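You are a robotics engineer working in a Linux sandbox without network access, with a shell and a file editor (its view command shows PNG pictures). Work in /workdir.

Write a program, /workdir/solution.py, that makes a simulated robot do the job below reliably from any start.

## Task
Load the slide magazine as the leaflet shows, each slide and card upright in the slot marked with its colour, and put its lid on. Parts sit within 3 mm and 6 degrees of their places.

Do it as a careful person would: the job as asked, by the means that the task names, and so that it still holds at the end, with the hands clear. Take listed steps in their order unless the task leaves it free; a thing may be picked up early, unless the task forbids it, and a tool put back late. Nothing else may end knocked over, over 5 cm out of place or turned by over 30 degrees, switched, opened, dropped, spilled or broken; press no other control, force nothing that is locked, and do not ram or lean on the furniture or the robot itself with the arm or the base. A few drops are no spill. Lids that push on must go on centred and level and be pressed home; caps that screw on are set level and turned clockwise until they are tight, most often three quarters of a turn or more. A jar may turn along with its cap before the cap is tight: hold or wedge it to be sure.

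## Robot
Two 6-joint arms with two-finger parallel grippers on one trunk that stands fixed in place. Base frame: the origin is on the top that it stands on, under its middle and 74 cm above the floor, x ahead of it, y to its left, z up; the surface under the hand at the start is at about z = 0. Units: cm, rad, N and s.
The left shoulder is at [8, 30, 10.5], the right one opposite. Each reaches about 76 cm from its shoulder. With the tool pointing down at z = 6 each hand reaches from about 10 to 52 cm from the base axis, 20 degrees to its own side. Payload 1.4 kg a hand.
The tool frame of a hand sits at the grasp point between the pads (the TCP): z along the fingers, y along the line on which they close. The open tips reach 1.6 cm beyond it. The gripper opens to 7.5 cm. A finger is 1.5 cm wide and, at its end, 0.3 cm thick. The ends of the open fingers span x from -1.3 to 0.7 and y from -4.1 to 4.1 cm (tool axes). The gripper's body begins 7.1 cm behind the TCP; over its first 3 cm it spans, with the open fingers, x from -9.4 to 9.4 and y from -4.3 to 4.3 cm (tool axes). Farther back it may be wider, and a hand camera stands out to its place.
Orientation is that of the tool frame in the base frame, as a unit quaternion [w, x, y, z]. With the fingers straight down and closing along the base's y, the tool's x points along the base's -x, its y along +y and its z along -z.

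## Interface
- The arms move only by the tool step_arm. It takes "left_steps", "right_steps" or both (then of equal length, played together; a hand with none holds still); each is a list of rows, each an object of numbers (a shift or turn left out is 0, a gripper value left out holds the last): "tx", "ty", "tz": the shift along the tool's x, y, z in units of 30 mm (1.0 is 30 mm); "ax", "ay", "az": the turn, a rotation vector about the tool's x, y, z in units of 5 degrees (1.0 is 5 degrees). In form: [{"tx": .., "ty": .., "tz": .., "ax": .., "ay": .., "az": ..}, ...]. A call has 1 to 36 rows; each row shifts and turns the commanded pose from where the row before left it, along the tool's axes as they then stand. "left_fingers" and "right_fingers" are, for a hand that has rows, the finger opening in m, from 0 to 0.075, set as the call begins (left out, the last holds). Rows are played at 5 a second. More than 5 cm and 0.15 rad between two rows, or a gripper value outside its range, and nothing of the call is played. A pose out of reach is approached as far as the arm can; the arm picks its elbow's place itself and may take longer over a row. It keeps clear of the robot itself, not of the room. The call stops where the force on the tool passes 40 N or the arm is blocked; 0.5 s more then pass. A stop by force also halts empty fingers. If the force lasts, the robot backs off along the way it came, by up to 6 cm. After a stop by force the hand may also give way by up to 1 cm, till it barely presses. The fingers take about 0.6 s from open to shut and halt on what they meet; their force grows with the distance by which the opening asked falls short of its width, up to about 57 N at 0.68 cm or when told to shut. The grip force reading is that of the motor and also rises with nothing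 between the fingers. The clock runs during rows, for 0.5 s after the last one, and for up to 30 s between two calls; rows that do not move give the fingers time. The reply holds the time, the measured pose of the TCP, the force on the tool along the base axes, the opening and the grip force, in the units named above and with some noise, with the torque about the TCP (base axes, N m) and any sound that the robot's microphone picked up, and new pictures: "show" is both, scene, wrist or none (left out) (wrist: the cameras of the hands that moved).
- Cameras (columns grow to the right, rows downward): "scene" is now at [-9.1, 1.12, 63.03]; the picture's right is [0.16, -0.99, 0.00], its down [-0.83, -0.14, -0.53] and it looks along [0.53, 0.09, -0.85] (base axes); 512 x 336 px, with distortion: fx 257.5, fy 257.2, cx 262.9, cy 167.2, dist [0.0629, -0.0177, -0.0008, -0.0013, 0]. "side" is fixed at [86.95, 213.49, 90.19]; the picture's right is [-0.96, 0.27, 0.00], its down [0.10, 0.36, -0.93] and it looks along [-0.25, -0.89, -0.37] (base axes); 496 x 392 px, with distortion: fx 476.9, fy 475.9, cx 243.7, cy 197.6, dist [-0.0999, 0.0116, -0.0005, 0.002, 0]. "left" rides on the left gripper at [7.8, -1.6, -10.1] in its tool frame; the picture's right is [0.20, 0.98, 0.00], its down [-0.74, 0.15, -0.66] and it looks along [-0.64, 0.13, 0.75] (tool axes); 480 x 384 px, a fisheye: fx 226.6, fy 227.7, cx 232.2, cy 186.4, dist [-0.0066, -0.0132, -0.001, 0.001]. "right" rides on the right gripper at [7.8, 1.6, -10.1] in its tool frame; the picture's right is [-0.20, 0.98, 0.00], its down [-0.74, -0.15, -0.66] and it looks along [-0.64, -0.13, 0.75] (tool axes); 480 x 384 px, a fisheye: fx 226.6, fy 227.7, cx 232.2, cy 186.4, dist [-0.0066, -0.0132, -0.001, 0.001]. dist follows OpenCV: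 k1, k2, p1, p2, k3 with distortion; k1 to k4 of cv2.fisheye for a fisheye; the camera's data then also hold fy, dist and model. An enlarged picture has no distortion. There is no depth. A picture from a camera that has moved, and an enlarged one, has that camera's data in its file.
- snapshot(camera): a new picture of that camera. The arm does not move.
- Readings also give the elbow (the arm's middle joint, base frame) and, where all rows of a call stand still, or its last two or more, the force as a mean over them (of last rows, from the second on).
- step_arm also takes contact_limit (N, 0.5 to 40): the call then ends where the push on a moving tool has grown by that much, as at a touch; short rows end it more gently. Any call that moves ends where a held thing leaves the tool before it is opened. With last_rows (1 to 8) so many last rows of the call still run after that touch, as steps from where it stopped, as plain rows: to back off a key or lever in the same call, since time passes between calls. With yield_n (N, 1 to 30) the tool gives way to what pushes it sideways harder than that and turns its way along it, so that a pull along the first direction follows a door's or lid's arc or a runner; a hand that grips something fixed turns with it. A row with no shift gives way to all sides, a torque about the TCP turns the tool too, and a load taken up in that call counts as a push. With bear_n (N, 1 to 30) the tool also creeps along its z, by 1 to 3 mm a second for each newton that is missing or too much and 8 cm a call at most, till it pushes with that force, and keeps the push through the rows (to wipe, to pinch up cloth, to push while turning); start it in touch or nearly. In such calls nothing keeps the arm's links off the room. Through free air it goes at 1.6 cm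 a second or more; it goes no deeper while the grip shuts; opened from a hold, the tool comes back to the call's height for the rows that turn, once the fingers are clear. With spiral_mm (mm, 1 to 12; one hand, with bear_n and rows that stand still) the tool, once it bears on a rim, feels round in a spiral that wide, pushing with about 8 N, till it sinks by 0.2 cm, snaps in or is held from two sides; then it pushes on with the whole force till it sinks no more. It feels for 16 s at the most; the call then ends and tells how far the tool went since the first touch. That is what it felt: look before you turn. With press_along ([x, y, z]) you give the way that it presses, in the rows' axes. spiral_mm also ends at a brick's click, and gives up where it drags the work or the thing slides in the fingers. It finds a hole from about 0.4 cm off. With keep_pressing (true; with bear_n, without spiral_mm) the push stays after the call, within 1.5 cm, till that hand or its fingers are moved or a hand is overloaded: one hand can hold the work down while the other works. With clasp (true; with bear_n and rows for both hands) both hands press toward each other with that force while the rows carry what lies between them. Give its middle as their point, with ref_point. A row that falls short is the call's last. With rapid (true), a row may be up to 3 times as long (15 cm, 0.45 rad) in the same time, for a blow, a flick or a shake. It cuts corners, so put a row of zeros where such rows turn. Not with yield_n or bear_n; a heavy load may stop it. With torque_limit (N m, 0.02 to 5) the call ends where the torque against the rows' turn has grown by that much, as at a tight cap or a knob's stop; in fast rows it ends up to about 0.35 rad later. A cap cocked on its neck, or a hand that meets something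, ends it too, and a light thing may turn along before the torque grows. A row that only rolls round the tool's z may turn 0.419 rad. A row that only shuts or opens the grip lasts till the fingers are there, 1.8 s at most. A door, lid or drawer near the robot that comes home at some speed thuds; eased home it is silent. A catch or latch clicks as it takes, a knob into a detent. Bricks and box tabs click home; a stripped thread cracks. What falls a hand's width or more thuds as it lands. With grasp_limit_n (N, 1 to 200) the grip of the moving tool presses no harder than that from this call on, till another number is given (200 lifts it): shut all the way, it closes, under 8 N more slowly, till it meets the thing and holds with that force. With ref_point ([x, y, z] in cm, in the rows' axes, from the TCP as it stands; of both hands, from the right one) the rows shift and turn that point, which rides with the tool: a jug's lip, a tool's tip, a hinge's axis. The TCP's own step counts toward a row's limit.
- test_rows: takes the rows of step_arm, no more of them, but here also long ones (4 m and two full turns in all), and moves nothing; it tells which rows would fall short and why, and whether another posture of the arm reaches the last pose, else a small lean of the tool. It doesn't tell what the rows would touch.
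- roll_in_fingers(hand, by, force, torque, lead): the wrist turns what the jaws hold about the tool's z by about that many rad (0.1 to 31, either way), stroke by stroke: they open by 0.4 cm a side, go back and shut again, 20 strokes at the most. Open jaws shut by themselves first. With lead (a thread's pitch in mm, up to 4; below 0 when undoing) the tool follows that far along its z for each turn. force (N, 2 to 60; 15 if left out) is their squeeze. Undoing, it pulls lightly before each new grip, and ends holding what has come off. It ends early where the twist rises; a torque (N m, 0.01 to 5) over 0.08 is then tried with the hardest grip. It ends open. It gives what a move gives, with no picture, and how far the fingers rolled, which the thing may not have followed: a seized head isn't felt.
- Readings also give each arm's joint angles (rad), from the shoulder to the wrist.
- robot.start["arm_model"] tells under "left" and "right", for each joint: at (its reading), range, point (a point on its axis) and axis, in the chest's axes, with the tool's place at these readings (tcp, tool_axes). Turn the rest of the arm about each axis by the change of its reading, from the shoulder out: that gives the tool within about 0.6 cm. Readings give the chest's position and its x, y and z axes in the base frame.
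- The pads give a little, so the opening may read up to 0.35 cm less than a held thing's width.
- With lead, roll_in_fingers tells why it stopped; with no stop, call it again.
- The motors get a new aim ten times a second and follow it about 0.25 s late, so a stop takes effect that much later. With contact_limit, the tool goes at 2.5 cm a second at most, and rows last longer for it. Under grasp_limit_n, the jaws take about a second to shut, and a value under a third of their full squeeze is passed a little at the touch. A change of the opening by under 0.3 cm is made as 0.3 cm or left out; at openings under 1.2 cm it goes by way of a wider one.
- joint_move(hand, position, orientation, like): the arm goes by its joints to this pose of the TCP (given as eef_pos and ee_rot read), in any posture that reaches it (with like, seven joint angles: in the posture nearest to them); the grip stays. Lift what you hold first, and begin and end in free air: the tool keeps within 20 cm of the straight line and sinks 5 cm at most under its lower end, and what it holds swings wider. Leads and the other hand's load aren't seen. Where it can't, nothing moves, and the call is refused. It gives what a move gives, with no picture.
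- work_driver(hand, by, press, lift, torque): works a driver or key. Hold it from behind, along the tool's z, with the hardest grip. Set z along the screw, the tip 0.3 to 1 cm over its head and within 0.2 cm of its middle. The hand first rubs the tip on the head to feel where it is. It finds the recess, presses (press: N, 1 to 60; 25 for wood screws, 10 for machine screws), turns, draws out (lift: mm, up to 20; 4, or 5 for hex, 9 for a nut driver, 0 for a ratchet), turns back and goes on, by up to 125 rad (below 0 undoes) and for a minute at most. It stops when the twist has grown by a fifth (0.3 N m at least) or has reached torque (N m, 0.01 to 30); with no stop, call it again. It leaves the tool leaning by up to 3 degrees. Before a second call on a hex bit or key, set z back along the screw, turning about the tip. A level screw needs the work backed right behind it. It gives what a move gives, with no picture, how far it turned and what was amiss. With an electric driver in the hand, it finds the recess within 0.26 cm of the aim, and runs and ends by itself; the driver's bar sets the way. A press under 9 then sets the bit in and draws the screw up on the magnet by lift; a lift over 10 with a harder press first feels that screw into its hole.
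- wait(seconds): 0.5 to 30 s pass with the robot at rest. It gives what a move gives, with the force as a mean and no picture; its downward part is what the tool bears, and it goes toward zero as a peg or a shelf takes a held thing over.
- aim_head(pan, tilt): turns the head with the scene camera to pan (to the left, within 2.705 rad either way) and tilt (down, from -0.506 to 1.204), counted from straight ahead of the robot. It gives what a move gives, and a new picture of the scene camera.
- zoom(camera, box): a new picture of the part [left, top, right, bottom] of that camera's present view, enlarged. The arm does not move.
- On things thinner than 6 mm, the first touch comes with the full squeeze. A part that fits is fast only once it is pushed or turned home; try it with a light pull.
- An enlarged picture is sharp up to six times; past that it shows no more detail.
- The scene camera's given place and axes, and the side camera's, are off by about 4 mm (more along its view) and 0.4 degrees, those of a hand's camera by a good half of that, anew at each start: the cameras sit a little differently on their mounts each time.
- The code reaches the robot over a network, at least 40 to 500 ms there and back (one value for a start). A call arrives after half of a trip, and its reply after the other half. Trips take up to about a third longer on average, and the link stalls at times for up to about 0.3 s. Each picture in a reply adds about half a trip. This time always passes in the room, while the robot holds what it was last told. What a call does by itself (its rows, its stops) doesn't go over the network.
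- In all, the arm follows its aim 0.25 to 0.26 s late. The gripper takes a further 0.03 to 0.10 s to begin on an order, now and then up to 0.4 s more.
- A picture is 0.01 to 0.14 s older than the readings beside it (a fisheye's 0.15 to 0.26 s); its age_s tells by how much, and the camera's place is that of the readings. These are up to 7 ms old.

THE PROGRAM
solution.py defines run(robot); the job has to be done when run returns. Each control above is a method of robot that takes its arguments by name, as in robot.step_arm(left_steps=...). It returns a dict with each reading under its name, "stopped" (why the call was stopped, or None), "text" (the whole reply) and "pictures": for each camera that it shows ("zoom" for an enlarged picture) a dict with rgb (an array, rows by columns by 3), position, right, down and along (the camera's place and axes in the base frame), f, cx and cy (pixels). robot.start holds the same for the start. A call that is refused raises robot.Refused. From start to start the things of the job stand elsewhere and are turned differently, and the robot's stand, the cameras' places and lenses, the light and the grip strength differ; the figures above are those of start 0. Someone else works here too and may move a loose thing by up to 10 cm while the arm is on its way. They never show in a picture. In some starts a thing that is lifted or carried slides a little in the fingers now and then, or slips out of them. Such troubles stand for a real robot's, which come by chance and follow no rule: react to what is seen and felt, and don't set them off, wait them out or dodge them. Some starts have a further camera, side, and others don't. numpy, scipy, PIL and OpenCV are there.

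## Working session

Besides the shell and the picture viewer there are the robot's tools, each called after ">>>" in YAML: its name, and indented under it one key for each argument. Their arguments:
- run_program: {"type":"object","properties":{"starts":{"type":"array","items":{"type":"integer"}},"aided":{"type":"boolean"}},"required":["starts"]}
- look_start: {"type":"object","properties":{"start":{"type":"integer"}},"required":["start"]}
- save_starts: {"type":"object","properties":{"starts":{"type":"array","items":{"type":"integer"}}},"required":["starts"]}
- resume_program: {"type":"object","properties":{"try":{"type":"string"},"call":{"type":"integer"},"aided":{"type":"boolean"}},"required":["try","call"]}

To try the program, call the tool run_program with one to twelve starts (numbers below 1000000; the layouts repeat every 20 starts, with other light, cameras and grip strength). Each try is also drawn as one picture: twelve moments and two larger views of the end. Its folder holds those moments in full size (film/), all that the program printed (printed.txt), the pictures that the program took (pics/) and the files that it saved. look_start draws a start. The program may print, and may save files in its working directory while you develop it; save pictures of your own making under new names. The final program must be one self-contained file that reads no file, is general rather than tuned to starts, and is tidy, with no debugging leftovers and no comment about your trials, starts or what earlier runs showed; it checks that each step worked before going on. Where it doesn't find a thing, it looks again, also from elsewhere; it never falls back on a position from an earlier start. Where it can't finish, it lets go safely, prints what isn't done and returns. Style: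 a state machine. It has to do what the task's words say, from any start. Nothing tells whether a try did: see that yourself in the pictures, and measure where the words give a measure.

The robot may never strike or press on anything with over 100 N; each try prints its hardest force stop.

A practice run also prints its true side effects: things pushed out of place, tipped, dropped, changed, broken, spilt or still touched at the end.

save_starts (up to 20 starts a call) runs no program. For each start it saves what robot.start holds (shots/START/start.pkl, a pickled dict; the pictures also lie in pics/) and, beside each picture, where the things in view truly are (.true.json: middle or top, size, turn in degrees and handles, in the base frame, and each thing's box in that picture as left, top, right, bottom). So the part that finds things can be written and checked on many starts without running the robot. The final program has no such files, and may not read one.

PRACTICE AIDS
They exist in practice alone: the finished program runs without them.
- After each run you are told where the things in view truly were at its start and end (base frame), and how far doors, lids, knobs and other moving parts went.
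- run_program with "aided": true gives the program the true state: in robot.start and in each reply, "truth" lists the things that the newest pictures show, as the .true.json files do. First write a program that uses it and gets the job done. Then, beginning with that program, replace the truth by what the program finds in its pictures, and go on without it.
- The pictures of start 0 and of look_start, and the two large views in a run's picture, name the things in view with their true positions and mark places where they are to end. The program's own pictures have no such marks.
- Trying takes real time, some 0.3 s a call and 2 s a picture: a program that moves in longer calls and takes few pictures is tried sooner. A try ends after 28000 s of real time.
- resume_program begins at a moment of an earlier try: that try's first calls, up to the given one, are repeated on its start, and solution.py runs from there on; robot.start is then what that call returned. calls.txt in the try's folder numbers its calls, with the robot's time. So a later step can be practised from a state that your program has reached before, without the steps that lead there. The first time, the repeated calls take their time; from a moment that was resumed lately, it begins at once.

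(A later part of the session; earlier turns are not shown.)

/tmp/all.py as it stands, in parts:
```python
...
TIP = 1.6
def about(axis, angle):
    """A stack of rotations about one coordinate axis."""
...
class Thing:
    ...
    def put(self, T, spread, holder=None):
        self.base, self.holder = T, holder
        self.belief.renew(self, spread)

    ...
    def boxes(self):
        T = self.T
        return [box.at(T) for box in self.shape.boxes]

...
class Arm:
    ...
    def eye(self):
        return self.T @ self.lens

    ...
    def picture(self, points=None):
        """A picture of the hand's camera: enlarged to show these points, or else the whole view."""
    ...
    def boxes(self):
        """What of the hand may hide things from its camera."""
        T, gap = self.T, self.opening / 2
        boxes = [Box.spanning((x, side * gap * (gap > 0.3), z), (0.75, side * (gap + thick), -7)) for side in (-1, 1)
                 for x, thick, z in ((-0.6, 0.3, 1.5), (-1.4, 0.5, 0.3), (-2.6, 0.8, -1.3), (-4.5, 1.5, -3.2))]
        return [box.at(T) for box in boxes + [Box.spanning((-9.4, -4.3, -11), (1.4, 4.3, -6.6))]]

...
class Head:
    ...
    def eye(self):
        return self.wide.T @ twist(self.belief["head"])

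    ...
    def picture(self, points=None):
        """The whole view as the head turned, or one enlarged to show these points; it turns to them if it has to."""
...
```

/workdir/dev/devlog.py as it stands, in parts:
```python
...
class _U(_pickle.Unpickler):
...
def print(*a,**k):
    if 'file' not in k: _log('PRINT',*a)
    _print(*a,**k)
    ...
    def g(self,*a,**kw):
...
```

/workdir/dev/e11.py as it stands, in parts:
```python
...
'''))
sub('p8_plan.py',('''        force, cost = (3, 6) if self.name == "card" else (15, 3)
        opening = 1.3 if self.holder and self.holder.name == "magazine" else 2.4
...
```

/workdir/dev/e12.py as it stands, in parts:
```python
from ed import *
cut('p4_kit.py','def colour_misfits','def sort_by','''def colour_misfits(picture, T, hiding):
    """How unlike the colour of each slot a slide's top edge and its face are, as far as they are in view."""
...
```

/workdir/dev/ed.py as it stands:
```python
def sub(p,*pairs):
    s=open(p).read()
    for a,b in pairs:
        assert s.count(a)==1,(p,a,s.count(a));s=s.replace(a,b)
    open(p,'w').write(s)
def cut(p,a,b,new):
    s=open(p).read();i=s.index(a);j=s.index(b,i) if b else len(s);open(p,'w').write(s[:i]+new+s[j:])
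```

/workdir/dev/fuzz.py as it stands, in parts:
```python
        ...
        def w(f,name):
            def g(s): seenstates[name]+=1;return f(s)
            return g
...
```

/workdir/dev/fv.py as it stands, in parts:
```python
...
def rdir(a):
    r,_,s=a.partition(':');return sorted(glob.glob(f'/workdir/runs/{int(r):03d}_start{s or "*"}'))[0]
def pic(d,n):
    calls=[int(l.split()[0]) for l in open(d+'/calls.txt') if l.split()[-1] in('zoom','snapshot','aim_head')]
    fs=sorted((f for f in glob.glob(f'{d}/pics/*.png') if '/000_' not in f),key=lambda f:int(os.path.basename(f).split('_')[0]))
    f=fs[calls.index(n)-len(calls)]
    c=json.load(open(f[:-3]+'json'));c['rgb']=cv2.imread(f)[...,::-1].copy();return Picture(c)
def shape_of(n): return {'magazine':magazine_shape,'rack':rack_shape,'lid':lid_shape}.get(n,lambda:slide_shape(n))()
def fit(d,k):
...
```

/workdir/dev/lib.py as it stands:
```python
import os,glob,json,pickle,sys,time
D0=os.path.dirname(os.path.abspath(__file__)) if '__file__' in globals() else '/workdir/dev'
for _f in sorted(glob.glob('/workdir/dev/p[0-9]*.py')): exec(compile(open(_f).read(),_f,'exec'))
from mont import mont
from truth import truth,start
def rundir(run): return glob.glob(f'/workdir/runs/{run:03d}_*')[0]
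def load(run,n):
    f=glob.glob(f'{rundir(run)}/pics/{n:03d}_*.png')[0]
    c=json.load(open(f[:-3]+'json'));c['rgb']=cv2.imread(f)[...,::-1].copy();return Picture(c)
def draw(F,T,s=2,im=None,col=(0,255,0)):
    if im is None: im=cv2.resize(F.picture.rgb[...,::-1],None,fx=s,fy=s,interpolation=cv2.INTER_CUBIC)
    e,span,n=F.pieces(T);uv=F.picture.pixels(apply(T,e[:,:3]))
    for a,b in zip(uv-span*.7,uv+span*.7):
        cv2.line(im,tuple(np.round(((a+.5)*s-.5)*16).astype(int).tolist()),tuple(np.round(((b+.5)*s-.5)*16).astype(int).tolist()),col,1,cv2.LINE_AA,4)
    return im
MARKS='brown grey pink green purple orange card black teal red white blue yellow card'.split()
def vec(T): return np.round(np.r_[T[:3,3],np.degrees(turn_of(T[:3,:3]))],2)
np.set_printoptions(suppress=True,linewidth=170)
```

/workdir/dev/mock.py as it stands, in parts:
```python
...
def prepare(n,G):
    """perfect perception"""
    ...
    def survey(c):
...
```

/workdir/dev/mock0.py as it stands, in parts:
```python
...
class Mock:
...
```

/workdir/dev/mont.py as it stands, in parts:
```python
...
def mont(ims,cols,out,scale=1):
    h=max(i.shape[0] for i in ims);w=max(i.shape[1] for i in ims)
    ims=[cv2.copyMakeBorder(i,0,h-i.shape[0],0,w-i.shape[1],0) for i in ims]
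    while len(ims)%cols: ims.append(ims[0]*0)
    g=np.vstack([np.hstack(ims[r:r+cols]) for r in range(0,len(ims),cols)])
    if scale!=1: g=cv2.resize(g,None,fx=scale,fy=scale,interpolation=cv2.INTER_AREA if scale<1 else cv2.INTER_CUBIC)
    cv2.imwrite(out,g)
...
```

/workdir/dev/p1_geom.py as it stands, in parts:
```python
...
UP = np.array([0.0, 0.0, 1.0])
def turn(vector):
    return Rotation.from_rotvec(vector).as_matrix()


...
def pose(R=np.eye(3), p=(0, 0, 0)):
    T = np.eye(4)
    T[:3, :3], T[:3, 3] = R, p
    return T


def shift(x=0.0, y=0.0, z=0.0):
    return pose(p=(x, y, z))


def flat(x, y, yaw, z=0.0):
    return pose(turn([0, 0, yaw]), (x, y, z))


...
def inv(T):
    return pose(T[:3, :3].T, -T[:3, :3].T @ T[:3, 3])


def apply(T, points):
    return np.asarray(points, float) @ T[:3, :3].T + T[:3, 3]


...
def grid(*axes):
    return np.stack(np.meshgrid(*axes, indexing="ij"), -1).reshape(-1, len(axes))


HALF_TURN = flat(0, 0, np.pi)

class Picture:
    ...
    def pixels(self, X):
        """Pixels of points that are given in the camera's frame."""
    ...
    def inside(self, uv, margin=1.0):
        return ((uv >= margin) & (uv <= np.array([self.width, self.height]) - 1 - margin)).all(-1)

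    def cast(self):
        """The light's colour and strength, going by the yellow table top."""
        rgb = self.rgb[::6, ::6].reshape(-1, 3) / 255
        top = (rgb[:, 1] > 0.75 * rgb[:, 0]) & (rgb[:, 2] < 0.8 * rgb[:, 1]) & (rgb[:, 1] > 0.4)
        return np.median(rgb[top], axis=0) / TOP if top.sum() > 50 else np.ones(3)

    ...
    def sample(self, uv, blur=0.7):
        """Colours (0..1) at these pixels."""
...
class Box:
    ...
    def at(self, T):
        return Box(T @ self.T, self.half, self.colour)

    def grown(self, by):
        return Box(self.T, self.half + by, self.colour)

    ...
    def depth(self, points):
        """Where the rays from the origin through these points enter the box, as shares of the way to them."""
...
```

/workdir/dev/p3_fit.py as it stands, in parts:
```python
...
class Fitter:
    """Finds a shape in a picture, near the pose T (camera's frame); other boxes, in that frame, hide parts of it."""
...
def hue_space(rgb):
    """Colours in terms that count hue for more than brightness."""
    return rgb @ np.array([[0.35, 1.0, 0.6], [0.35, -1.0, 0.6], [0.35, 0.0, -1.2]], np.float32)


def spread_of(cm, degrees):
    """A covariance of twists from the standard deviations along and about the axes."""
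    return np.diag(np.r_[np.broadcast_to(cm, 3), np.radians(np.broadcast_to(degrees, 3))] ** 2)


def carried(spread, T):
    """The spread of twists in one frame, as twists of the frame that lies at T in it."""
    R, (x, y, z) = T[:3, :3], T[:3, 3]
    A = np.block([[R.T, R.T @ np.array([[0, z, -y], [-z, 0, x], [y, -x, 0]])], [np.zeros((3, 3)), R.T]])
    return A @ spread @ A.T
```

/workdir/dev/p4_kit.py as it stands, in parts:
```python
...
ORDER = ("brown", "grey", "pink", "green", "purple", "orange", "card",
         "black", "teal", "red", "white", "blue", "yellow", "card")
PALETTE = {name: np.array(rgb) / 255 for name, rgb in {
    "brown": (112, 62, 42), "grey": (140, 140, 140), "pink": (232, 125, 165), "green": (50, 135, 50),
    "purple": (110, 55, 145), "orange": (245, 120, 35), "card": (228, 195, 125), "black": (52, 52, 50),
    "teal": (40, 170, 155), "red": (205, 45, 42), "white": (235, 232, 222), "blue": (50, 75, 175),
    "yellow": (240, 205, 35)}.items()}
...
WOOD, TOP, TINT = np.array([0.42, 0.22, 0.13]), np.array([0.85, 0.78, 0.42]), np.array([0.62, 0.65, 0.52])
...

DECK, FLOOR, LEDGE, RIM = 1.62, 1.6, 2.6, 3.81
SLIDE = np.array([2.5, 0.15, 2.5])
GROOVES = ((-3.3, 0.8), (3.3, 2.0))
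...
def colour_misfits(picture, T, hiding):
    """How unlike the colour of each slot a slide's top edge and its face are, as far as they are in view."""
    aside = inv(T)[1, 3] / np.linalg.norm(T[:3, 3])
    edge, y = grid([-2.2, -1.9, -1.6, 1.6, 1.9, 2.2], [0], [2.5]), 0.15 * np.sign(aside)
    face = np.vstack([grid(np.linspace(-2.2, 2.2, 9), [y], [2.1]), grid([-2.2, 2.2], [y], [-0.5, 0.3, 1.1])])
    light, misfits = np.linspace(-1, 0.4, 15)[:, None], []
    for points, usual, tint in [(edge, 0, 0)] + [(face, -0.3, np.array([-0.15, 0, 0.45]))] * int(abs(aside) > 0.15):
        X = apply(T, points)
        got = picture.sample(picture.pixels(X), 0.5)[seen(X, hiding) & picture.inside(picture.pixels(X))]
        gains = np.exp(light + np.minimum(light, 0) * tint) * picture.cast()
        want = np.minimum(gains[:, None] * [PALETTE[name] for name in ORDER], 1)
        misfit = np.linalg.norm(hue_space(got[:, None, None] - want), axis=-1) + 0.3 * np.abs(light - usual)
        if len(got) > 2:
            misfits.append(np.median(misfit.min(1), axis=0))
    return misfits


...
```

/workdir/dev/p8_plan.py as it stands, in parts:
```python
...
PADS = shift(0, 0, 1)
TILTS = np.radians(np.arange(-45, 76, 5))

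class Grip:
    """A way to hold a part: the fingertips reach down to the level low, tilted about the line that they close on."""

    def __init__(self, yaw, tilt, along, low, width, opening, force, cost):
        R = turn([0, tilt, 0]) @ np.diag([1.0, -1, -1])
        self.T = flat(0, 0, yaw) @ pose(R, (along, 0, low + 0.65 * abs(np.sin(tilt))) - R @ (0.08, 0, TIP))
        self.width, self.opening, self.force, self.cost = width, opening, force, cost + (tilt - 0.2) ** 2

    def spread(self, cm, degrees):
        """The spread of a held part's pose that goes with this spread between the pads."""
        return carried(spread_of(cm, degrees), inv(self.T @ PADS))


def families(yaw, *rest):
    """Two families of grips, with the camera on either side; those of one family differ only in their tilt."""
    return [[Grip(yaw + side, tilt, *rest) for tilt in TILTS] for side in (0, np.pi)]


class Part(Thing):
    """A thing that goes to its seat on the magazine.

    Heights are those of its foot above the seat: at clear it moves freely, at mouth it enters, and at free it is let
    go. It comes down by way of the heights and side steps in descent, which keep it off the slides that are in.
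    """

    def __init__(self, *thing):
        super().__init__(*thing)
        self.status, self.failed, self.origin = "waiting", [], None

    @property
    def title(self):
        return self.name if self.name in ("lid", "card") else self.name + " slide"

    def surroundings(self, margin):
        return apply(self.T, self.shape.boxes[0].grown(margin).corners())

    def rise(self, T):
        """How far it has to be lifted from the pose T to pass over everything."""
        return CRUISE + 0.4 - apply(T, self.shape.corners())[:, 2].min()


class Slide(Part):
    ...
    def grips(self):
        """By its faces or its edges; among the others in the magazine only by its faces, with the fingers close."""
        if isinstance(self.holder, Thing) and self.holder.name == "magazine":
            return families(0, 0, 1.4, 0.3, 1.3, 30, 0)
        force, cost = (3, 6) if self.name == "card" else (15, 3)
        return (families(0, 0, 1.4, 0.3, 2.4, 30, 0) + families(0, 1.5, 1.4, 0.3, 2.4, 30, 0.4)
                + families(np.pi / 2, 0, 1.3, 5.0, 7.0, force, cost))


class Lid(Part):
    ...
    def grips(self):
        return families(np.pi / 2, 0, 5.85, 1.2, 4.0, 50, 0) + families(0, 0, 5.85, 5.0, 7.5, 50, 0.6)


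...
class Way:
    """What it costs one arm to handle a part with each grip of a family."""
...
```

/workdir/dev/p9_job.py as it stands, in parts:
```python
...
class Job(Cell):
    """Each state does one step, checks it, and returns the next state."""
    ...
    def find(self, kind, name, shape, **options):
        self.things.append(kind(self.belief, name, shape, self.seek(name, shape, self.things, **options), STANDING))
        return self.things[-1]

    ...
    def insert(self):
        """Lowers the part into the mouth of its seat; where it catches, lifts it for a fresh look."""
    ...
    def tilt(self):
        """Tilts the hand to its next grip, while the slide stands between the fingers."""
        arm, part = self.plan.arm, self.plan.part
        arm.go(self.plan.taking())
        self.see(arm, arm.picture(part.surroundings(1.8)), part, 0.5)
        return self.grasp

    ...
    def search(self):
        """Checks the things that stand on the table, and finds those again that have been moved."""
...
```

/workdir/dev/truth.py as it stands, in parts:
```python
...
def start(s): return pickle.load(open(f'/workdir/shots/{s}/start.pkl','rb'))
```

View /workdir/v/a.png

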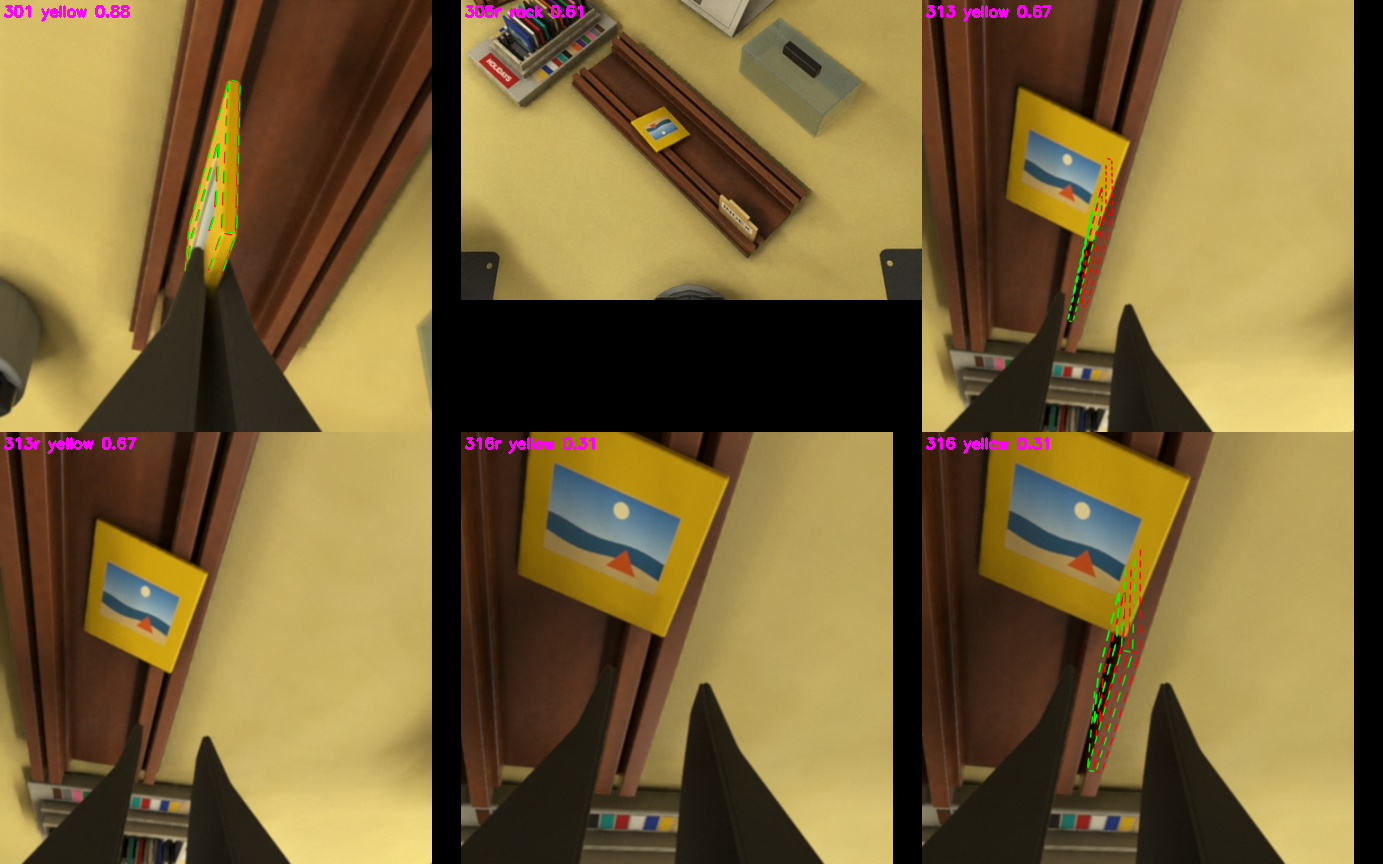

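```bash
cd /workdir/dev; cat mont.py truth.py; cat > /tmp/faces.py <<'E'
import sys;sys.path.insert(0,'/workdir/dev')
from fv import *
import re
rows={}
for d in sorted(glob.glob('/workdir/runs/032_*'))+sorted(glob.glob('/workdir/runs/030_*')):
    for f in sorted(glob.glob(d+'/fits/*.npz')):
        z=np.load(f);n=str(z['name'])
        if n!='rack' or z['score']<.55: continue
        for name,L in zip(z['kids'],z['kidT']):
            T=z['fit']@L;eye=inv(T)[:3,3];a=eye[1]/np.linalg.norm(eye)
            q=abs(a)/np.linalg.norm(eye)**.3
            rows.setdefault((str(name),a>0),[]).append((q,d,int(z['n']),T))
ims=[]
for side in (False,True):
  for name in ORDER[:13]:
    ok=False
    for q,d,n,T in sorted(rows.get((name,side),[]),key=lambda r:-r[0])[:60]:
        p=pic(d,n);g=grid(np.linspace(3.6,-2.8,128),[.15 if side else -.15],np.linspace(-2.8,2.8,112))[:,[2,1,0]]
        if side: g[:,0]*=-1
        uv=p.pixels(apply(T,g))
        if p.inside(uv).mean()<.98: continue
        ims.append((p.sample(uv,.3).reshape(128,112,3)[...,::-1]*255).astype(np.uint8).copy());ok=True;break
    if not ok: ims.append(np.zeros((128,112,3),np.uint8))
mont(ims,13,'/workdir/v/a.png')
E
python3 /tmp/faces.py; python3 -c "
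import pickle,numpy as np
s=pickle.load(open('/workdir/shots/0/start.pkl','rb'));print(np.round(s['arm_model']['left']['range'],2).tolist())"; cat ../shots/0/pics/000_scene.true.json | head -c 700
```

```text
import sys,cv2,numpy as np
def mont(ims,cols,out,scale=1):
    h=max(i.shape[0] for i in ims);w=max(i.shape[1] for i in ims)
    ims=[cv2.copyMakeBorder(i,0,h-i.shape[0],0,w-i.shape[1],0) for i in ims]
    while len(ims)%cols: ims.append(ims[0]*0)
    g=np.vstack([np.hstack(ims[r:r+cols]) for r in range(0,len(ims),cols)])
    if scale!=1: g=cv2.resize(g,None,fx=scale,fy=scale,interpolation=cv2.INTER_AREA if scale<1 else cv2.INTER_CUBIC)
    cv2.imwrite(out,g)
if __name__=='__main__':
    import glob
    d,cols,scale=sys.argv[1],int(sys.argv[2]),float(sys.argv[3])
    ims=[]
    for n in sys.argv[4:]:
        for f in sorted(glob.glob(f'{d}/pics/{int(n):03d}_*.png')):
            ims.append(cv2.putText(cv2.imread(f),n,(3,16),0,0.55,(255,0,255),2))
    mont(ims,cols,'/workdir/v/a.png',scale)
import json,glob,pickle,numpy as np
def truth(s):
    th={}
    for f in sorted(glob.glob(f'/workdir/shots/{s}/pics/*.true.json')):
        for t in json.load(open(f))['things']:
            th[(t['name'],tuple(t['centre']))]=t
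    return list(th.values())
def start(s): return pickle.load(open(f'/workdir/shots/{s}/start.pkl','rb'))
[[-2.58, 3.02], [-1.54, 2.06], [0.0, 0.0], [0.03, 3.05], [-1.54, 1.54], [0.03, 3.11], [-2.06, 2.06]]
{"time_s": 0.0, "things": [{"name": "slide magazine", "centre": [36.6, 18.8, 1.9], "size": [10.8, 16.5, 3.8], "yaw": -133.0, "tilt": 0, "foot_top_z": [0.0, 3.8], "box": [195, 120, 260, 170]}, {"name": "index card", "centre": [11.4, -4.8, 3.8], "size": [5.0, 0.3, 5.9], "yaw": -136.0, "tilt": 0, "foot_top_z": [0.8, 6.7], "box": [292, 222, 308, 245]}, {"name": "yellow slide", "centre": [23.0, 6.2, 3.3], "size": [5.0, 0.3, 5.0], "yaw": -136.0, "tilt": 0, "foot_top_z": [0.8, 5.8], "box": [256, 173, 268, 194]}, {"name": "blue slide", "centre": [17.2, 0.7, 3.3], "size": [5.0, 0.3, 5.0], "yaw": -136.0, "tilt": 0, "foot_top_z": [0.8, 5.8], "box": [273, 196, 287, 219]}, {"name": "white slide", "centre
```

View /workdir/v/a.png

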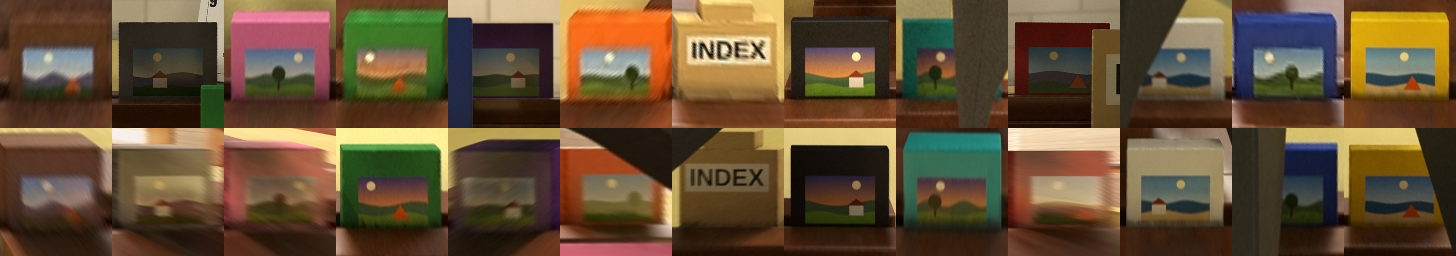

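```bash
cd /workdir/dev; cp -r /workdir/dev /tmp/dev_bak6; cat mock.py fuzz.py ed.py; cat > mv.py <<'E'
import sys,glob,re,numpy as np
for r in sys.argv[1:]:
  for d in sorted(glob.glob(f'/workdir/runs/{int(r):03d}_start*')):
    state=''
    for l in open(d+'/log.txt'):
        m=re.match(r'\[(\d+) (\d+)s\] (.*)',l)
        if not m: continue
        t=m[3];w=t.split()[0]
        if w.isupper() and w not in('PRINT',): state=w;op=(re.search(r'op=(\S+)',t) or [0,0])[1]
        f=re.match(r'\s+#(\d+) (W| ) (\w+)\s+s=(\S+) c=(\S+) n=(\S+) d=\[(.*?)\].*x2=(\S+)',t)
        if not f or f[3] in('rack','magazine') or state not in('GRASP','CARRY','ALIGN','SET_DOWN','INSERT'): continue
        s,c,dv=float(f[4]),float(f[5]),np.array([float(x) for x in f[7].split()])
        if f[2]=='W' and s+c>prev[0]+prev[1]+.07 and s>max(.45,prev[0]-.03) and (abs(dv[:3]).max()>.3 or abs(dv[3:]).max()>5):
            print(d[-13:],f[1],state[:4],op,f[3][:5],f'{prev[0]:.2f}+{prev[1]:.2f} -> {s:.2f}+{c:.2f} n={f[6]} x2={f[8]}',dv.round(1).tolist())
        prev=(s,c,dv)
E
python3 mv.py 30 32
```

```text
import sys,os
from lib import *
import reach
from mock0 import Mock
def prepare(n,G):
    """perfect perception"""
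    racks,sl,mag,lid=reach.layout(n)
    def see(self,viewer,picture,thing,least,doubt=None): return True
    G['Cell'].see=see
    G['Arm'].find_fingers=lambda s:None
    def survey(c):
        S=np.eye(6)*1e-6;B=c.belief;g=lambda k:G[k]
        for a in c.arms: c.park(a)
        P=c.overview=c.head.wide;sh=g('leaflet_shape')()
        ms=[Fitter(P,sh,inv(P.T)@T).find(spread_of([1.5,1.5,.4],[.4,.4,6]),1,1000) for T in sweep(P,P.T,sh,lambda x:np.ones(len(x)),3,0)]
        c.leaflet=g('Thing')(B,'leaflet',sh,levelled(P.T@max(ms,key=lambda m:m.score+m.colour).T),S)
        c.magazine=g('Thing')(B,'magazine',g('magazine_shape')(),mag,S);c.lid=g('Lid')(B,'lid',g('lid_shape')(),lid,S)
        R={k:g('Thing')(B,'rack',g('rack_shape')(),T,S) for k,T in racks.items()}
        s=[g('Slide')(B,k,inv(racks[reach.SEAT[m][0]])@sl[m],S,R[reach.SEAT[m][0]]) for k,m in enumerate(reach.RORDER)]
        c.things=[c.magazine,c.lid,*R.values(),*s];c.parts=s+[c.lid];return c.choose
    G['Job'].survey=survey
    G['Arm'].push=lambda *a:None
if __name__=='__main__':
    n=int(sys.argv[1]);G={'__name__':'sol'};exec(compile(open('../solution.py').read(),'solution.py','exec'),G);prepare(n,G)
    D=os.environ.get('MOCKDIR','/tmp/mock');os.makedirs(D,exist_ok=True);os.chdir(D);open('log.txt','w')
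    class M(Mock):
        def step_arm(s,**k):
            for h in s.C:
                if h+'_fingers' in k: s.o[h]=k[h+'_fingers']*100 or G['_D']['job'].plan.grip.width-.07
            return super().step_arm(**k)
    G['run'](M(n))
import sys,os,collections,traceback,io,contextlib
from lib import *
import reach,mock
from mock0 import Mock
src=''.join(open(f).read() for f in sorted(glob.glob('/workdir/dev/p[0-9]*.py')))
def one(n,seed,p):
    G={'__name__':'sol'};exec(compile(src,'solution.py','exec'),G);mock.prepare(n,G);R=np.random.default_rng(seed);seenstates=collections.Counter()
    def see(self,viewer,picture,thing,least,doubt=None):
        if R.random()<2*p and doubt is not None and thing.name!='magazine' and thing.holder is self.magazine:
            self.belief.mean[self.belief.rows[thing]]+=[[0,0,.6,0,0,0],[0,-.8*np.sign(thing.base[1,1]),0,0,0,0]][R.integers(2)]
        elif thing.holder is self.magazine and thing.status=='placed': self.belief.mean[self.belief.rows[thing]]=0
        return R.random()>p
    G['Cell'].see=see
    def seek(self,name,shape,avoid,**k):
        if R.random()<.2: raise G['Trouble']('not in sight')
        return next(t for t in self.things if not t.holder and t not in avoid).T
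    G['Cell'].seek=seek
    lower=G['Plan'].lower
    def low(s,goal):
        if s.base and R.random()<(.8 if s.tries else 6*p): return
        lower(s,goal)
    G['Plan'].lower=low
    class M(Mock):
        def step_arm(s,**k):
            if R.random()<p/8: raise s.Refused('no')
            for h in s.C:
                if h+'_fingers' in k: s.o[h]=k[h+'_fingers']*100 or (job.plan.grip.width-.07)*(R.random()>p)
                if h+'_steps' in k and s.o[h]<.3 and R.random()<p/6: s.o[h]=0
            r=super().step_arm(**k)
            if R.random()<p/5: r['stopped']='force'
            return r
        def zoom(s,**k):
            if R.random()<p/5: raise s.Refused('no')
            return super().zoom(**k)
    for name in 'choose tune approach grasp carry align insert press release inspect tap set_down tilt recover search finish report'.split():
        def w(f,name):
            def g(s): seenstates[name]+=1;return f(s)
            return g
        setattr(G['Job'],name,w(getattr(G['Job'],name),name))
    job=G['Job'](M(n));o=io.StringIO()
    try:
        with contextlib.redirect_stdout(o): job.run()
    except Exception: return 'CRASH '+traceback.format_exc()[-400:]
    L=o.getvalue().strip().split('\n');rep=collections.Counter(L[:-1]).most_common(1)
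    return f"{job.troubles} troubles, held={[bool(a.held) for a in job.arms]} tap={seenstates['tap']} {[l[9:] for i,l in enumerate(L[:-1]) if l!=L[i-1]][-2:] if L[-1][0]=='N' else ''} | {L[-1][:30]}"
if __name__=='__main__':
    for seed in range(int(sys.argv[1]),int(sys.argv[2])):
        n=[17,13,2,10,14,0,9,17,4,16][seed%10];p=[.01,.03,.06][seed%3]
        print(seed,n,p,one(n,seed,p),flush=True)
def sub(p,*pairs):
    s=open(p).read()
    for a,b in pairs:
        assert s.count(a)==1,(p,a,s.count(a));s=s.replace(a,b)
    open(p,'w').write(s)
def cut(p,a,b,new):
    s=open(p).read();i=s.index(a);j=s.index(b,i) if b else len(s);open(p,'w').write(s[:i]+new+s[j:])
030_start2002 189 CARR 4.92 black 0.17+0.49 -> 0.86+0.73 n=28 x2=3 [-0.0, -0.1, -0.6, -1.9, 0.0, 0.0]
030_start2002 361 GRAS 4.03 lid 0.55+0.97 -> 0.73+0.97 n=79 x2=2 [0.0, 0.1, -0.4, -0.8, -0.1, 0.0]
030_start2002 363 CARR 1.12 lid 0.40+0.80 -> 0.78+0.88 n=81 x2=2 [-0.0, -0.1, -0.5, -0.7, -0.0, -0.0]
030_start2117 116 GRAS 0.85 purpl 0.77+0.41 -> 0.75+0.58 n=24 x2=5 [1.0, -0.9, 0.0, -9.5, -0.0, 1.0]
030_start2209 120 INSE 4.95 purpl 0.68+0.46 -> 0.91+0.49 n=18 x2=1 [0.0, -0.2, 0.0, -5.1, 0.0, 0.0]
030_start2209 214 GRAS 2.42 teal 0.73+0.58 -> 0.83+0.58 n=22 x2=1 [0.0, 0.0, 0.3, 0.0, 0.8, -0.0]
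030_start2416 346 GRAS 4.03 lid 0.58+0.82 -> 0.75+0.96 n=80 x2=5 [0.4, -0.6, 0.2, 0.0, -0.1, 1.0]
030_start2613 65 INSE 0.23 grey 0.40+0.71 -> 0.65+0.71 n=20 x2=2 [0.4, -0.0, 0.0, -0.0, -7.4, 0.0]
030_start2706 48 CARR 0.24 grey 0.49+0.61 -> 0.80+0.65 n=23 x2=3 [0.2, 0.0, -0.6, -0.0, -3.6, -0.0]
030_start2706 362 GRAS 7.48 lid 0.56+0.95 -> 0.72+0.94 n=97 x2=25 [0.4, -0.0, 0.4, -0.3, 0.4, 0.4]
032_start3017 271 INSE 4.93 white 0.80+0.73 -> 0.93+0.83 n=12 x2=25 [0.0, -1.2, -0.1, -24.7, -0.0, 0.1]
032_start3017 283 CARR 4.93 white 0.17+0.49 -> 0.64+0.62 n=17 x2=18 [-0.0, -1.5, -0.9, -5.2, -0.0, 0.0]
032_start3200 112 CARR 0.23 purpl 0.58+0.47 -> 0.81+0.51 n=25 x2=1 [-0.1, -0.0, -0.3, 0.0, -1.1, 0.1]
032_start3200 232 CARR 0.23 red 0.63+0.66 -> 0.89+0.66 n=23 x2=1 [0.2, 0.0, -0.3, 0.0, -2.8, 0.1]
032_start3504 16 CARR 0.22 brown 0.56+0.73 -> 0.90+0.79 n=23 x2=2 [-0.0, 0.0, -0.4, 0.0, -1.0, -0.0]
032_start3504 160 CARR 0.25 card 0.42+0.82 -> 0.81+0.86 n=30 x2=6 [0.1, -0.0, -0.8, -0.1, 1.4, 0.1]
032_start3504 302 GRAS 2.41 yello 0.70+0.80 -> 0.80+0.83 n=25 x2=2 [-0.1, 0.0, -0.4, -0.0, 0.3, -0.1]
032_start3915 116 GRAS 2.4 purpl 0.68+0.69 -> 0.82+0.71 n=23 x2=2 [-0.1, 0.0, 0.4, 0.0, -1.1, -0.0]
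032_start3915 172 GRAS 2.35 card 0.51+0.83 -> 0.59+0.87 n=24 x2=2 [-0.3, 0.0, 0.4, 0.2, -0.3, -0.0]
032_start4117 16 CARR 0.23 brown 0.49+0.82 -> 0.90+0.85 n=21 x2=2 [-0.0, 0.0, -0.4, -0.0, -0.8, -0.1]
032_start4117 143 CARR 0.23 orang 0.36+0.76 -> 0.82+0.90 n=18 x2=3 [-0.1, 0.0, -0.5, 0.1, -1.9, -0.0]
```

```bash
cd /workdir/dev; cat > /tmp/e1.py <<'E'
import sys;sys.path.insert(0,'/workdir/dev')
from ed import *
cut('p8_plan.py','class Grip:','class Part(Thing):','''class Grip:
    """A way to hold a part: the fingertips reach down to a frame on it, tilted about the line that they close on."""

    def __init__(self, frame, tilt, along, width, opening, force, cost):
        R = turn([0, tilt, 0]) @ np.diag([1.0, -1, -1])
        self.T = frame @ pose(R, (along, 0, 0.65 * abs(np.sin(tilt))) - R @ (0.08, 0, TIP))
        self.width, self.opening, self.force, self.cost = width, opening, force, cost + (tilt - 0.2) ** 2

    def spread(self, cm, degrees):
        """The spread of a held part's pose that goes with this spread between the pads."""
        return carried(spread_of(cm, degrees), inv(self.T @ PADS))


def families(frame, *rest):
    """Two families of grips, with the camera on either side; those of one family differ only in their tilt."""
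    return [[Grip(side, tilt, *rest) for tilt in TILTS] for side in (frame, frame @ HALF_TURN)]


''')
sub('p8_plan.py',
('return families(0, 0, 1.4, 0.3, 1.3, 30, 0)','return families(shift(z=1.4), 0, 0.3, 1.3, 30, 0)'),
('''(families(0, 0, 1.4, 0.3, 2.4, 30, 0) + families(0, 1.5, 1.4, 0.3, 2.4, 30, 0.4)
                + families(np.pi / 2, 0, 1.3, 5.0, 7.0, force, cost))''','''(families(shift(z=1.4), 0, 0.3, 2.4, 30, 0) + families(shift(z=1.4), 1.5, 0.3, 2.4, 30, 0.4)
                + families(shift(z=1.3) @ QUARTER_TURN, 0, 5.0, 7.0, force, cost))'''),
('families(np.pi / 2, 0, 5.85, 1.2, 4.0, 50, 0) + families(0, 0, 5.85, 5.0, 7.5, 50, 0.6)','families(shift(z=5.85) @ QUARTER_TURN, 0, 1.2, 4.0, 50, 0) + families(shift(z=5.85), 0, 5.0, 7.5, 50, 0.6)'))
sub('p1_geom.py',('HALF_TURN = flat(0, 0, np.pi)','HALF_TURN, QUARTER_TURN = flat(0, 0, np.pi), flat(0, 0, np.pi / 2)'))
E
python3 /tmp/e1.py; cat > /tmp/feas.py <<'E'
import sys;sys.path.insert(0,'/workdir/dev')
from lib import *
import mock,reach
from mock0 import Mock
G=globals()
LY=pose(turn([np.pi/2,0,0]),(0,0,.15))
for n in range(19):
    mock.prepare(n,G);j=Job(Mock(n));j.survey();out=[]
    fam=families(inv(LY)@shift(0,-1.3,.05)@QUARTER_TURN,0,5,6.6,15,0)
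    for k,p in enumerate(j.parts[:14]):
        if k in(0,3,6,9,13):
            res={}
            for arm in j.arms:
                for g in fam:
                    w=Way(j,p,arm,g);up=g[9].T[2,0]>0
                    ok=[(round(90-abs(np.degrees(t))),c) for t,c in zip(TILTS,w.seating.min(0)) if c<5]
                    if ok: res[up]=max(res.get(up,0),max(a for a,c in ok))
            out.append(f"{res.get(True,'--')}/{res.get(False,'--')}")
        p.put(p.seat,np.eye(6)*1e-6,j.magazine)
    print(n,' '.join(out),flush=True)
E
python3 /tmp/feas.py
```

```text
0 --/65 --/70 --/75 --/75 --/75
1 70/75 40/75 --/75 --/75 --/60
2 --/60 15/-- 15/-- 15/-- --/--
3 --/65 --/70 --/75 --/75 --/75
4 --/65 60/70 65/75 70/75 70/65
5 --/65 --/70 --/75 --/75 70/75
6 --/65 --/70 --/75 --/75 --/75
7 --/65 --/70 --/75 --/75 --/75
8 --/65 --/70 --/75 --/75 --/75
9 --/65 --/70 --/75 --/75 --/75
10 --/65 60/70 65/75 70/75 70/65
11 --/65 --/70 --/75 --/75 --/75
12 --/65 --/70 --/75 --/75 --/75
13 15/65 --/70 --/75 --/75 --/75
14 --/65 --/70 --/75 --/75 --/75
15 --/65 --/70 --/75 --/75 --/75
16 --/65 --/70 --/75 --/75 --/75
17 50/65 60/70 50/75 40/75 40/75
18 --/65 --/70 --/75 --/75 --/70
```

```bash
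cd /workdir/dev; cat > /tmp/e2.py <<'E'
import sys;sys.path.insert(0,'/workdir/dev')
from ed import *
# ---- search for fallen parts
open('p4b_fallen.py','w').write('''
# ---------------------------------------------------------------- looking for a part that has fallen

class Face:
    """The spots by which a part is known at any turn: a rim of its colour, a patch within it, and a ring round it."""

    def __init__(self, colour, normal, rim, patch, ring):
        self.colour, self.normal, self.points = colour, np.array(normal), np.vstack([rim, patch, ring])
        self.cuts = np.cumsum([len(rim), len(patch)])


def border(xs, ys, zs):
    """The points of a flat grid that lie on its border."""
    points = grid(xs, ys, zs)
    return points[((points == points.min(0)) | (points == points.max(0))).sum(1) > 1]


def slide_face(name):
    five = np.linspace(-1, 1, 5)
    ring = border(2.9 * five, [0], 2.9 * five)
    if name == "card":
        rim = np.vstack([grid(2.2 * five, [0], [-2.2, -1.2, 0, 2.1]), grid([-0.9, 0, 0.9], [0], [3.05])])
        return Face(PALETTE[name], (0, 1, 0), rim, grid(1.8 * five, [0], [0.55, 1.05, 1.55]), ring[ring[:, 2] < 2.8])
    rim = np.vstack([border(2.15 * five, [0], 2.15 * five), grid(1.5 * five, [0], [-1.55, 1.55])])
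    return Face(PALETTE[name], (0, 1, 0), rim, grid(1.45 * five, [0], [-0.9, 0, 0.9]), ring)


def lid_face():
    five = np.linspace(-1, 1, 5)
    rim = np.vstack([border(2.8 * five, 5.8 * five, [5.6]), grid([-1, 0, 1], [-4.3, 4.3], [5.6])])
    return Face(TINT, UP, rim, grid([-0.3, 0.3], 2.1 * five, [7.18]), border(3.9 * five, 7 * five, [5.6]))


class Ground:
    """The heights of the table and of the boxes on it, round a place."""

    def __init__(self, place, boxes):
        self.place, self.steps = place * [1, 1, 0], np.arange(-40, 40, 0.25)
        above = shift(*-self.place - 1000 * UP)
        depths = [box.at(above).grown(0.03).depth(grid(self.steps, self.steps, [-1000])) for box in boxes]
        self.heights = 1000 * (1 - np.min(depths, axis=0, initial=1)).reshape(len(self.steps), -1)

    def rest(self, points, draws):
        """The poses in which these points rest on it, for rows of x, y, yaw and two tilts."""
        T = np.tile(np.eye(4), (len(draws), 1, 1))
        T[:, :3, :3], T[:, :2, 3] = turn(draws[:, [3, 4, 2]] * [1, 1, 0]) @ about(2, draws[:, 2]), draws[:, :2]
        x, y, z = np.moveaxis(T[:, :3] @ np.c_[points, np.ones(len(points))].T, 1, 0)
        i, j = np.clip(np.round((np.array([x, y]) + 40) * 4).astype(int), 0, len(self.steps) - 1)
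        T[:, 2, 3] = (self.heights[i, j] - z).max(1)
        return shift(*self.place) @ T


class Scanner:
    """Looks for a face in a picture that was taken from the pose eye; boxes in the camera's frame may hide it."""

    def __init__(self, picture, eye, face, hiding):
        self.picture, self.back, self.face = picture, inv(eye), face
        rays = picture.rays(grid(np.arange(0, picture.width, 3), np.arange(0, picture.height, 3)))
        rays /= np.linalg.norm(rays, axis=1, keepdims=True)
        self.ranges = np.min([box.depth(rays) for box in hiding], axis=0).reshape((picture.width + 2) // 3, -1)
        self.shades = np.minimum(np.exp(SHADES) * picture.cast() * face.colour, 1)

    def likeness(self, poses, blur=1.0):
        """For each pose, how much the picture looks like the face there, up to 1."""
        T = self.back @ poses
        X = self.face.points @ np.swapaxes(T[:, :3, :3], 1, 2) + T[:, None, :3, 3]
        uv = self.picture.pixels(X)
        i, j = np.moveaxis(np.clip(uv / 3 + 0.5, 0, np.subtract(self.ranges.shape, 1)).astype(int), -1, 0)
        shown = self.picture.inside(uv) & (np.linalg.norm(X, axis=-1) < self.ranges[i, j] + 0.7)
        got = hue_space(self.picture.sample(uv, blur))
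        middle = np.median(got[:, :self.face.cuts[0]], axis=1, keepdims=True)
        misfit = (np.linalg.norm(middle - hue_space(self.shades), axis=-1) + 0.15 * np.abs(SHADES[:, 0] + 0.1)).min(1)
        same = 1 / (1 + (((got - middle) ** 2).sum(-1) / (0.1 * np.linalg.norm(middle, axis=-1) + 0.05) ** 2) ** 2)
        rim, patch, ring = np.split(same, self.face.cuts, axis=1)
        shown = np.split(shown, self.face.cuts, axis=1)
        rim, patch, ring = (np.where(s, v, 0.3).mean(1) for s, v in zip(shown, (rim, 1 - patch, 1 - ring)))
        facing = np.abs((T[:, :3, :3] @ self.face.normal * T[:, :3, 3]).sum(1)) / np.linalg.norm(T[:, :3, 3], axis=1)
        return rim ** 2 * patch * (0.5 + 0.5 * ring) / (1 + (misfit / 0.25) ** 2) * np.minimum(1, 4 * facing)

    def lying(self, ground, points, stance, radius, keep=3, tries=60000):
        """The likeliest few poses on the ground, within a radius; stance puts the part's points on a level top."""
        random, points = np.random.default_rng(0), apply(stance, points)

        def judge(draws, blur):
            return np.concatenate([self.likeness(ground.rest(points, part) @ stance, blur) - 0.1 * (part[:, 3:] ** 2).sum(1)
                                   for part in np.array_split(draws, 1 + len(draws) // 5000)])

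        draws = random.normal(size=(tries, 5)) * [radius / 2, radius / 2, 9, 0.3, 0.3]
        draws[::2, 3:] = 0
        scores, found = judge(draws, 1.5), []
        for _ in range(6 * keep):
            best = draws[scores.argmax()]
            scores[np.linalg.norm((draws - best)[:, :2], axis=1) < 0.1 * radius] = -1
            for size in (1, 1, 0.7, 0.5, 0.35, 0.25):
                near = best + size * random.normal(size=(300, 5)) * [0.5, 0.5, 0.2, 0.2, 0.2]
                near[0], near[1:40, 2] = best, best[2] + np.arange(1, 40) * np.pi / 2
                values = judge(near, 1.0)
                best = near[values.argmax()]
            found.append((values.max(), ground.rest(points, best[None])[0] @ stance))
        return sorted(found, key=lambda pair: -pair[0])[:keep]
''')
sub('p4_kit.py',('light, misfits = np.linspace(-1, 0.4, 15)[:, None], []','misfits = []'),
('gains = np.exp(light + np.minimum(light, 0) * tint)','gains = np.exp(SHADES + np.minimum(SHADES, 0) * tint)'),
('0.3 * np.abs(light - usual)','0.3 * np.abs(SHADES - usual)'),
('\nDECK, FLOOR','SHADES = np.linspace(-1, 0.4, 15)[:, None]\n\nDECK, FLOOR'))
E
python3 /tmp/e2.py; ls p[0-9]*.py; grep -n "^SHADES" -B2 -A2 p4_kit.py; for r in 032_start3200 032_start3017 032_start4117 030_start2117; do echo $r; ls ../runs/$r/cp | sort -n | tail -2 | tr '\n' ' '; grep -A8 SEARCH ../runs/$r/log.txt | grep "#" | grep -v " W " | head -12 | cut -c1-50; done
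```

```text
p0_head.py
p1_geom.py
p2_kin.py
p3_fit.py
p4_kit.py
p4b_fallen.py
p5_belief.py
p6_arm.py
p7_cell.py
p8_plan.py
p9_job.py
12-WOOD, TOP, TINT = np.array([0.42, 0.22, 0.13]), np.array([0.85, 0.78, 0.42]), np.array([0.62, 0.65, 0.52])
13-PAPER, BLACK = np.array([0.88, 0.85, 0.75]), np.array([0.13, 0.13, 0.13])
14:SHADES = np.linspace(-1, 0.4, 15)[:, None]
15-
16-DECK, FLOOR, LEDGE, RIM = 1.62, 1.6, 2.6, 3.81
032_start3200
509.pkl 520.pkl [329 615s]   #303   magazine s=0.80 c=0.96 n=140 d
[330 615s]   #305   rack     s=0.61 c=0.61 n=223 d
[331 615s]   #307   rack     s=0.67 c=0.55 n=223 d
[332 615s]   #309   lid      s=0.65 c=0.97 n=133 d
[340 640s]   #317   magazine s=0.81 c=0.96 n=140 d
[341 640s]   #319   rack     s=0.60 c=0.57 n=226 d
[342 640s]   #321   rack     s=0.67 c=0.55 n=223 d
[343 640s]   #323   lid      s=0.68 c=0.97 n=133 d
[348 664s]   #328   magazine s=0.81 c=0.96 n=140 d
[349 664s]   #330   rack     s=0.60 c=0.56 n=225 d
[350 664s]   #332   rack     s=0.67 c=0.55 n=223 d
[351 664s]   #334   lid      s=0.69 c=0.97 n=133 d
032_start3017
426.pkl 431.pkl [312 637s]   #274   magazine s=0.82 c=0.94 n=221 d
[313 637s]   #276   rack     s=0.75 c=0.88 n=251 d
[314 637s]   #278   rack     s=0.78 c=0.84 n=186 d
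[315 637s]   #280   lid      s=0.70 c=0.99 n=130 d
[331 680s]   #290   magazine s=0.81 c=0.93 n=214 d
[332 680s]   #292   rack     s=0.75 c=0.88 n=250 d
[333 680s]   #294   rack     s=0.78 c=0.84 n=186 d
[334 680s]   #296   lid      s=0.70 c=0.99 n=130 d
[343 706s]   #306   magazine s=0.81 c=0.93 n=218 d
[344 706s]   #308   rack     s=0.77 c=0.88 n=250 d
[345 706s]   #310   rack     s=0.78 c=0.84 n=186 d
[346 706s]   #312   lid      s=0.69 c=0.99 n=130 d
032_start4117
417.pkl 438.pkl [450 896s]   #380   magazine s=0.78 c=0.93 n=211 d
[451 896s]   #382   rack     s=0.68 c=0.73 n=180 d
[452 896s]   #384   rack     s=0.75 c=0.85 n=185 d
[453 896s]   #386   lid      s=0.07 c=0.48 n=138 d
[495 960s]   #388   magazine s=0.77 c=0.93 n=191 d
[496 960s]   #390   rack     s=0.62 c=0.74 n=187 d
[497 960s]   #392   rack     s=0.79 c=0.83 n=185 d
[498 960s]   #394   lid      s=0.02 c=0.28 n=137 d
[538 1019s]   #396   magazine s=0.85 c=0.93 n=177 
[539 1019s]   #398   rack     s=0.63 c=0.74 n=187 
[540 1019s]   #400   rack     s=0.78 c=0.83 n=185 
[541 1019s]   #402   lid      s=0.02 c=0.28 n=137 
030_start2117
254.pkl 259.pkl [150 352s]   #117   magazine s=0.81 c=0.95 n=242 d
[151 352s]   #119   rack     s=0.78 c=0.88 n=323 d
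[152 352s]   #121   rack     s=0.73 c=0.83 n=253 d
[153 352s]   #123   lid      s=0.73 c=0.98 n=130 d
[165 380s]   #127   magazine s=0.83 c=0.95 n=231 d
[166 380s]   #129   rack     s=0.74 c=0.88 n=322 d
[167 380s]   #131   rack     s=0.73 c=0.84 n=248 d
[168 380s]   #133   lid      s=0.76 c=0.97 n=128 d
[170 380s]   #137   magazine s=0.84 c=0.96 n=229 d
[171 380s]   #139   rack     s=0.72 c=0.88 n=322 d
[172 380s]   #141   rack     s=0.73 c=0.84 n=248 d
[173 380s]   #143   lid      s=0.77 c=0.97 n=129 d
```

```bash
cd /workdir/dev; cat > sc.py <<'E'
from fv import *
LY=pose(turn([np.pi/2,0,0]),(0,0,.15))
cases=[('32:3200',305,'yellow',(24,8)),('32:3017',306,'white',(19,-20)),('32:4117',386,'lid',(33,-30)),('32:4117',380,'lid',(33,-30)),('30:2117',141,'purple',None),('32:3200',305,'brown',(24,8)),('32:3200',305,'card',(24,8)),('32:3200',305,'grey',(28,10)),('32:3200',305,'lid',(26,-4)),('32:3017',306,'grey',(19,-20))]
ims=[]
for r,k,name,at in cases:
    d=rdir(r);z=fit(d,k);eye=z['eye'];F=z['F'];t=time.time()
    if at is None: at=(eye@z['T'])[:2,3]
    hide=[b for b in F.hiding if not(name=='lid' and abs(b.half[1]-6.33)<.1 or name=='lid' and abs(b.half[1]-2.46)<.01)]+([b.at(z['fit']) for b in F.shape.boxes] if z['name']!='lid' else [])
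    gb=[b.at(eye) for b in hide if np.ptp(b.half)>1e-6 and (eye@b.T)[2,3]<8]
    shape=shape_of(name);face=lid_face() if name=='lid' else slide_face(name)
    b=shape.boxes[0];pts=apply(b.T,grid(*[np.linspace(-h,h,7) if h>.5 else [-h] for h in b.half])) if name!='lid' else border(np.linspace(-3.3,3.3,7),np.linspace(-6.35,6.35,11),[0])
    G=Ground(np.r_[at,0],gb);S=Scanner(z['pic'],eye,face,hide);t1=time.time()
    res=S.lying(G,pts,np.eye(4) if name=='lid' else LY,10);t2=time.time()
    im=cv2.resize(z['pic'].rgb[...,::-1],None,fx=1,fy=1);out=[]
    for (v,T),col in zip(res,((0,255,0),(0,0,255),(255,0,0))):
        f=Fitter(z['pic'],shape,inv(eye)@T,hide);m=f.find(spread_of(.3,4),1,600);out.append(f'{v:.2f}/{m.score:.2f}/{S.likeness((eye@m.T)[None])[0]:.2f} {(eye@m.T)[:3,3].round(1)}')
        if len(out)==1 or np.linalg.norm(T[:3,3]-res[0][1][:3,3])>2: draw(f,m.T,1,im,col)
    print(r,name,f'{t1-t:.1f}s {t2-t1:.1f}s',*out)
    ims.append(cv2.putText(im,name,(3,16),0,.5,(255,0,255),2))
mont(ims,4,'/workdir/v/a.png',.75)
E
python3 sc.py
```

```text
32:3200 yellow 0.5s 1.1s 0.64/0.78/0.63 [22.4  3.   5.7] 0.64/0.77/0.63 [22.4  3.   5.7] 0.55/0.84/0.53 [24.4  3.2  2. ]
32:3017 white 0.6s 1.1s 0.84/0.85/0.80 [ 19.7 -23.7   7.5] 0.83/0.85/0.80 [ 19.7 -23.7   7.4] 0.83/0.85/0.80 [ 19.7 -23.7   7.4]
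32:4117 lid 0.5s 0.9s 0.28/0.29/0.05 [ 28.  -33.    4.1] 0.22/0.26/0.20 [ 28.  -32.1   4.2] 0.18/0.54/0.12 [ 27.  -30.2   3. ]
32:4117 lid 0.5s 1.0s 0.26/0.42/0.18 [ 17.7 -20.8   4.9] 0.21/0.36/0.12 [ 19.5 -19.1  10.5] 0.20/0.41/0.09 [ 17.8 -19.1   7.5]
30:2117 purple 0.6s 1.1s 0.11/0.59/0.11 [ 14.4 -15.3   3.7] 0.11/0.34/0.12 [18.1 -4.5  7.2] 0.11/0.45/0.08 [19.7 -4.9  6.8]
32:3200 brown 0.6s 1.1s 0.53/0.53/0.47 [11.9 -5.9  6.9] 0.40/0.49/0.34 [36.3 11.9  3.9] 0.36/0.58/0.27 [33.8 14.8  3.4]
32:3200 card 0.6s 1.0s 0.51/0.35/0.45 [34.9 14.8  4. ] 0.42/0.38/0.32 [34.3 15.   4.4] 0.34/0.27/0.30 [29.6 16.6  1.8]
32:3200 grey 0.6s 1.1s 0.42/0.30/0.36 [ 30.5 -12.7   7.8] 0.30/0.60/0.22 [34.5 13.8  3.8] 0.30/0.60/0.17 [35.5 12.6  4.5]
32:3200 lid 0.5s 1.0s 0.87/0.73/0.80 [ 30.7 -13.3   0.5] 0.87/0.73/0.80 [ 30.8 -13.3   0.3] 0.86/0.72/0.81 [ 30.8 -13.3   0.3]
32:3017 grey 0.5s 1.1s 0.44/0.85/0.44 [ 19.7 -23.7   7.4] 0.44/0.85/0.43 [ 19.7 -23.7   7.4] 0.44/0.85/0.44 [ 19.7 -23.7   7.5]
```

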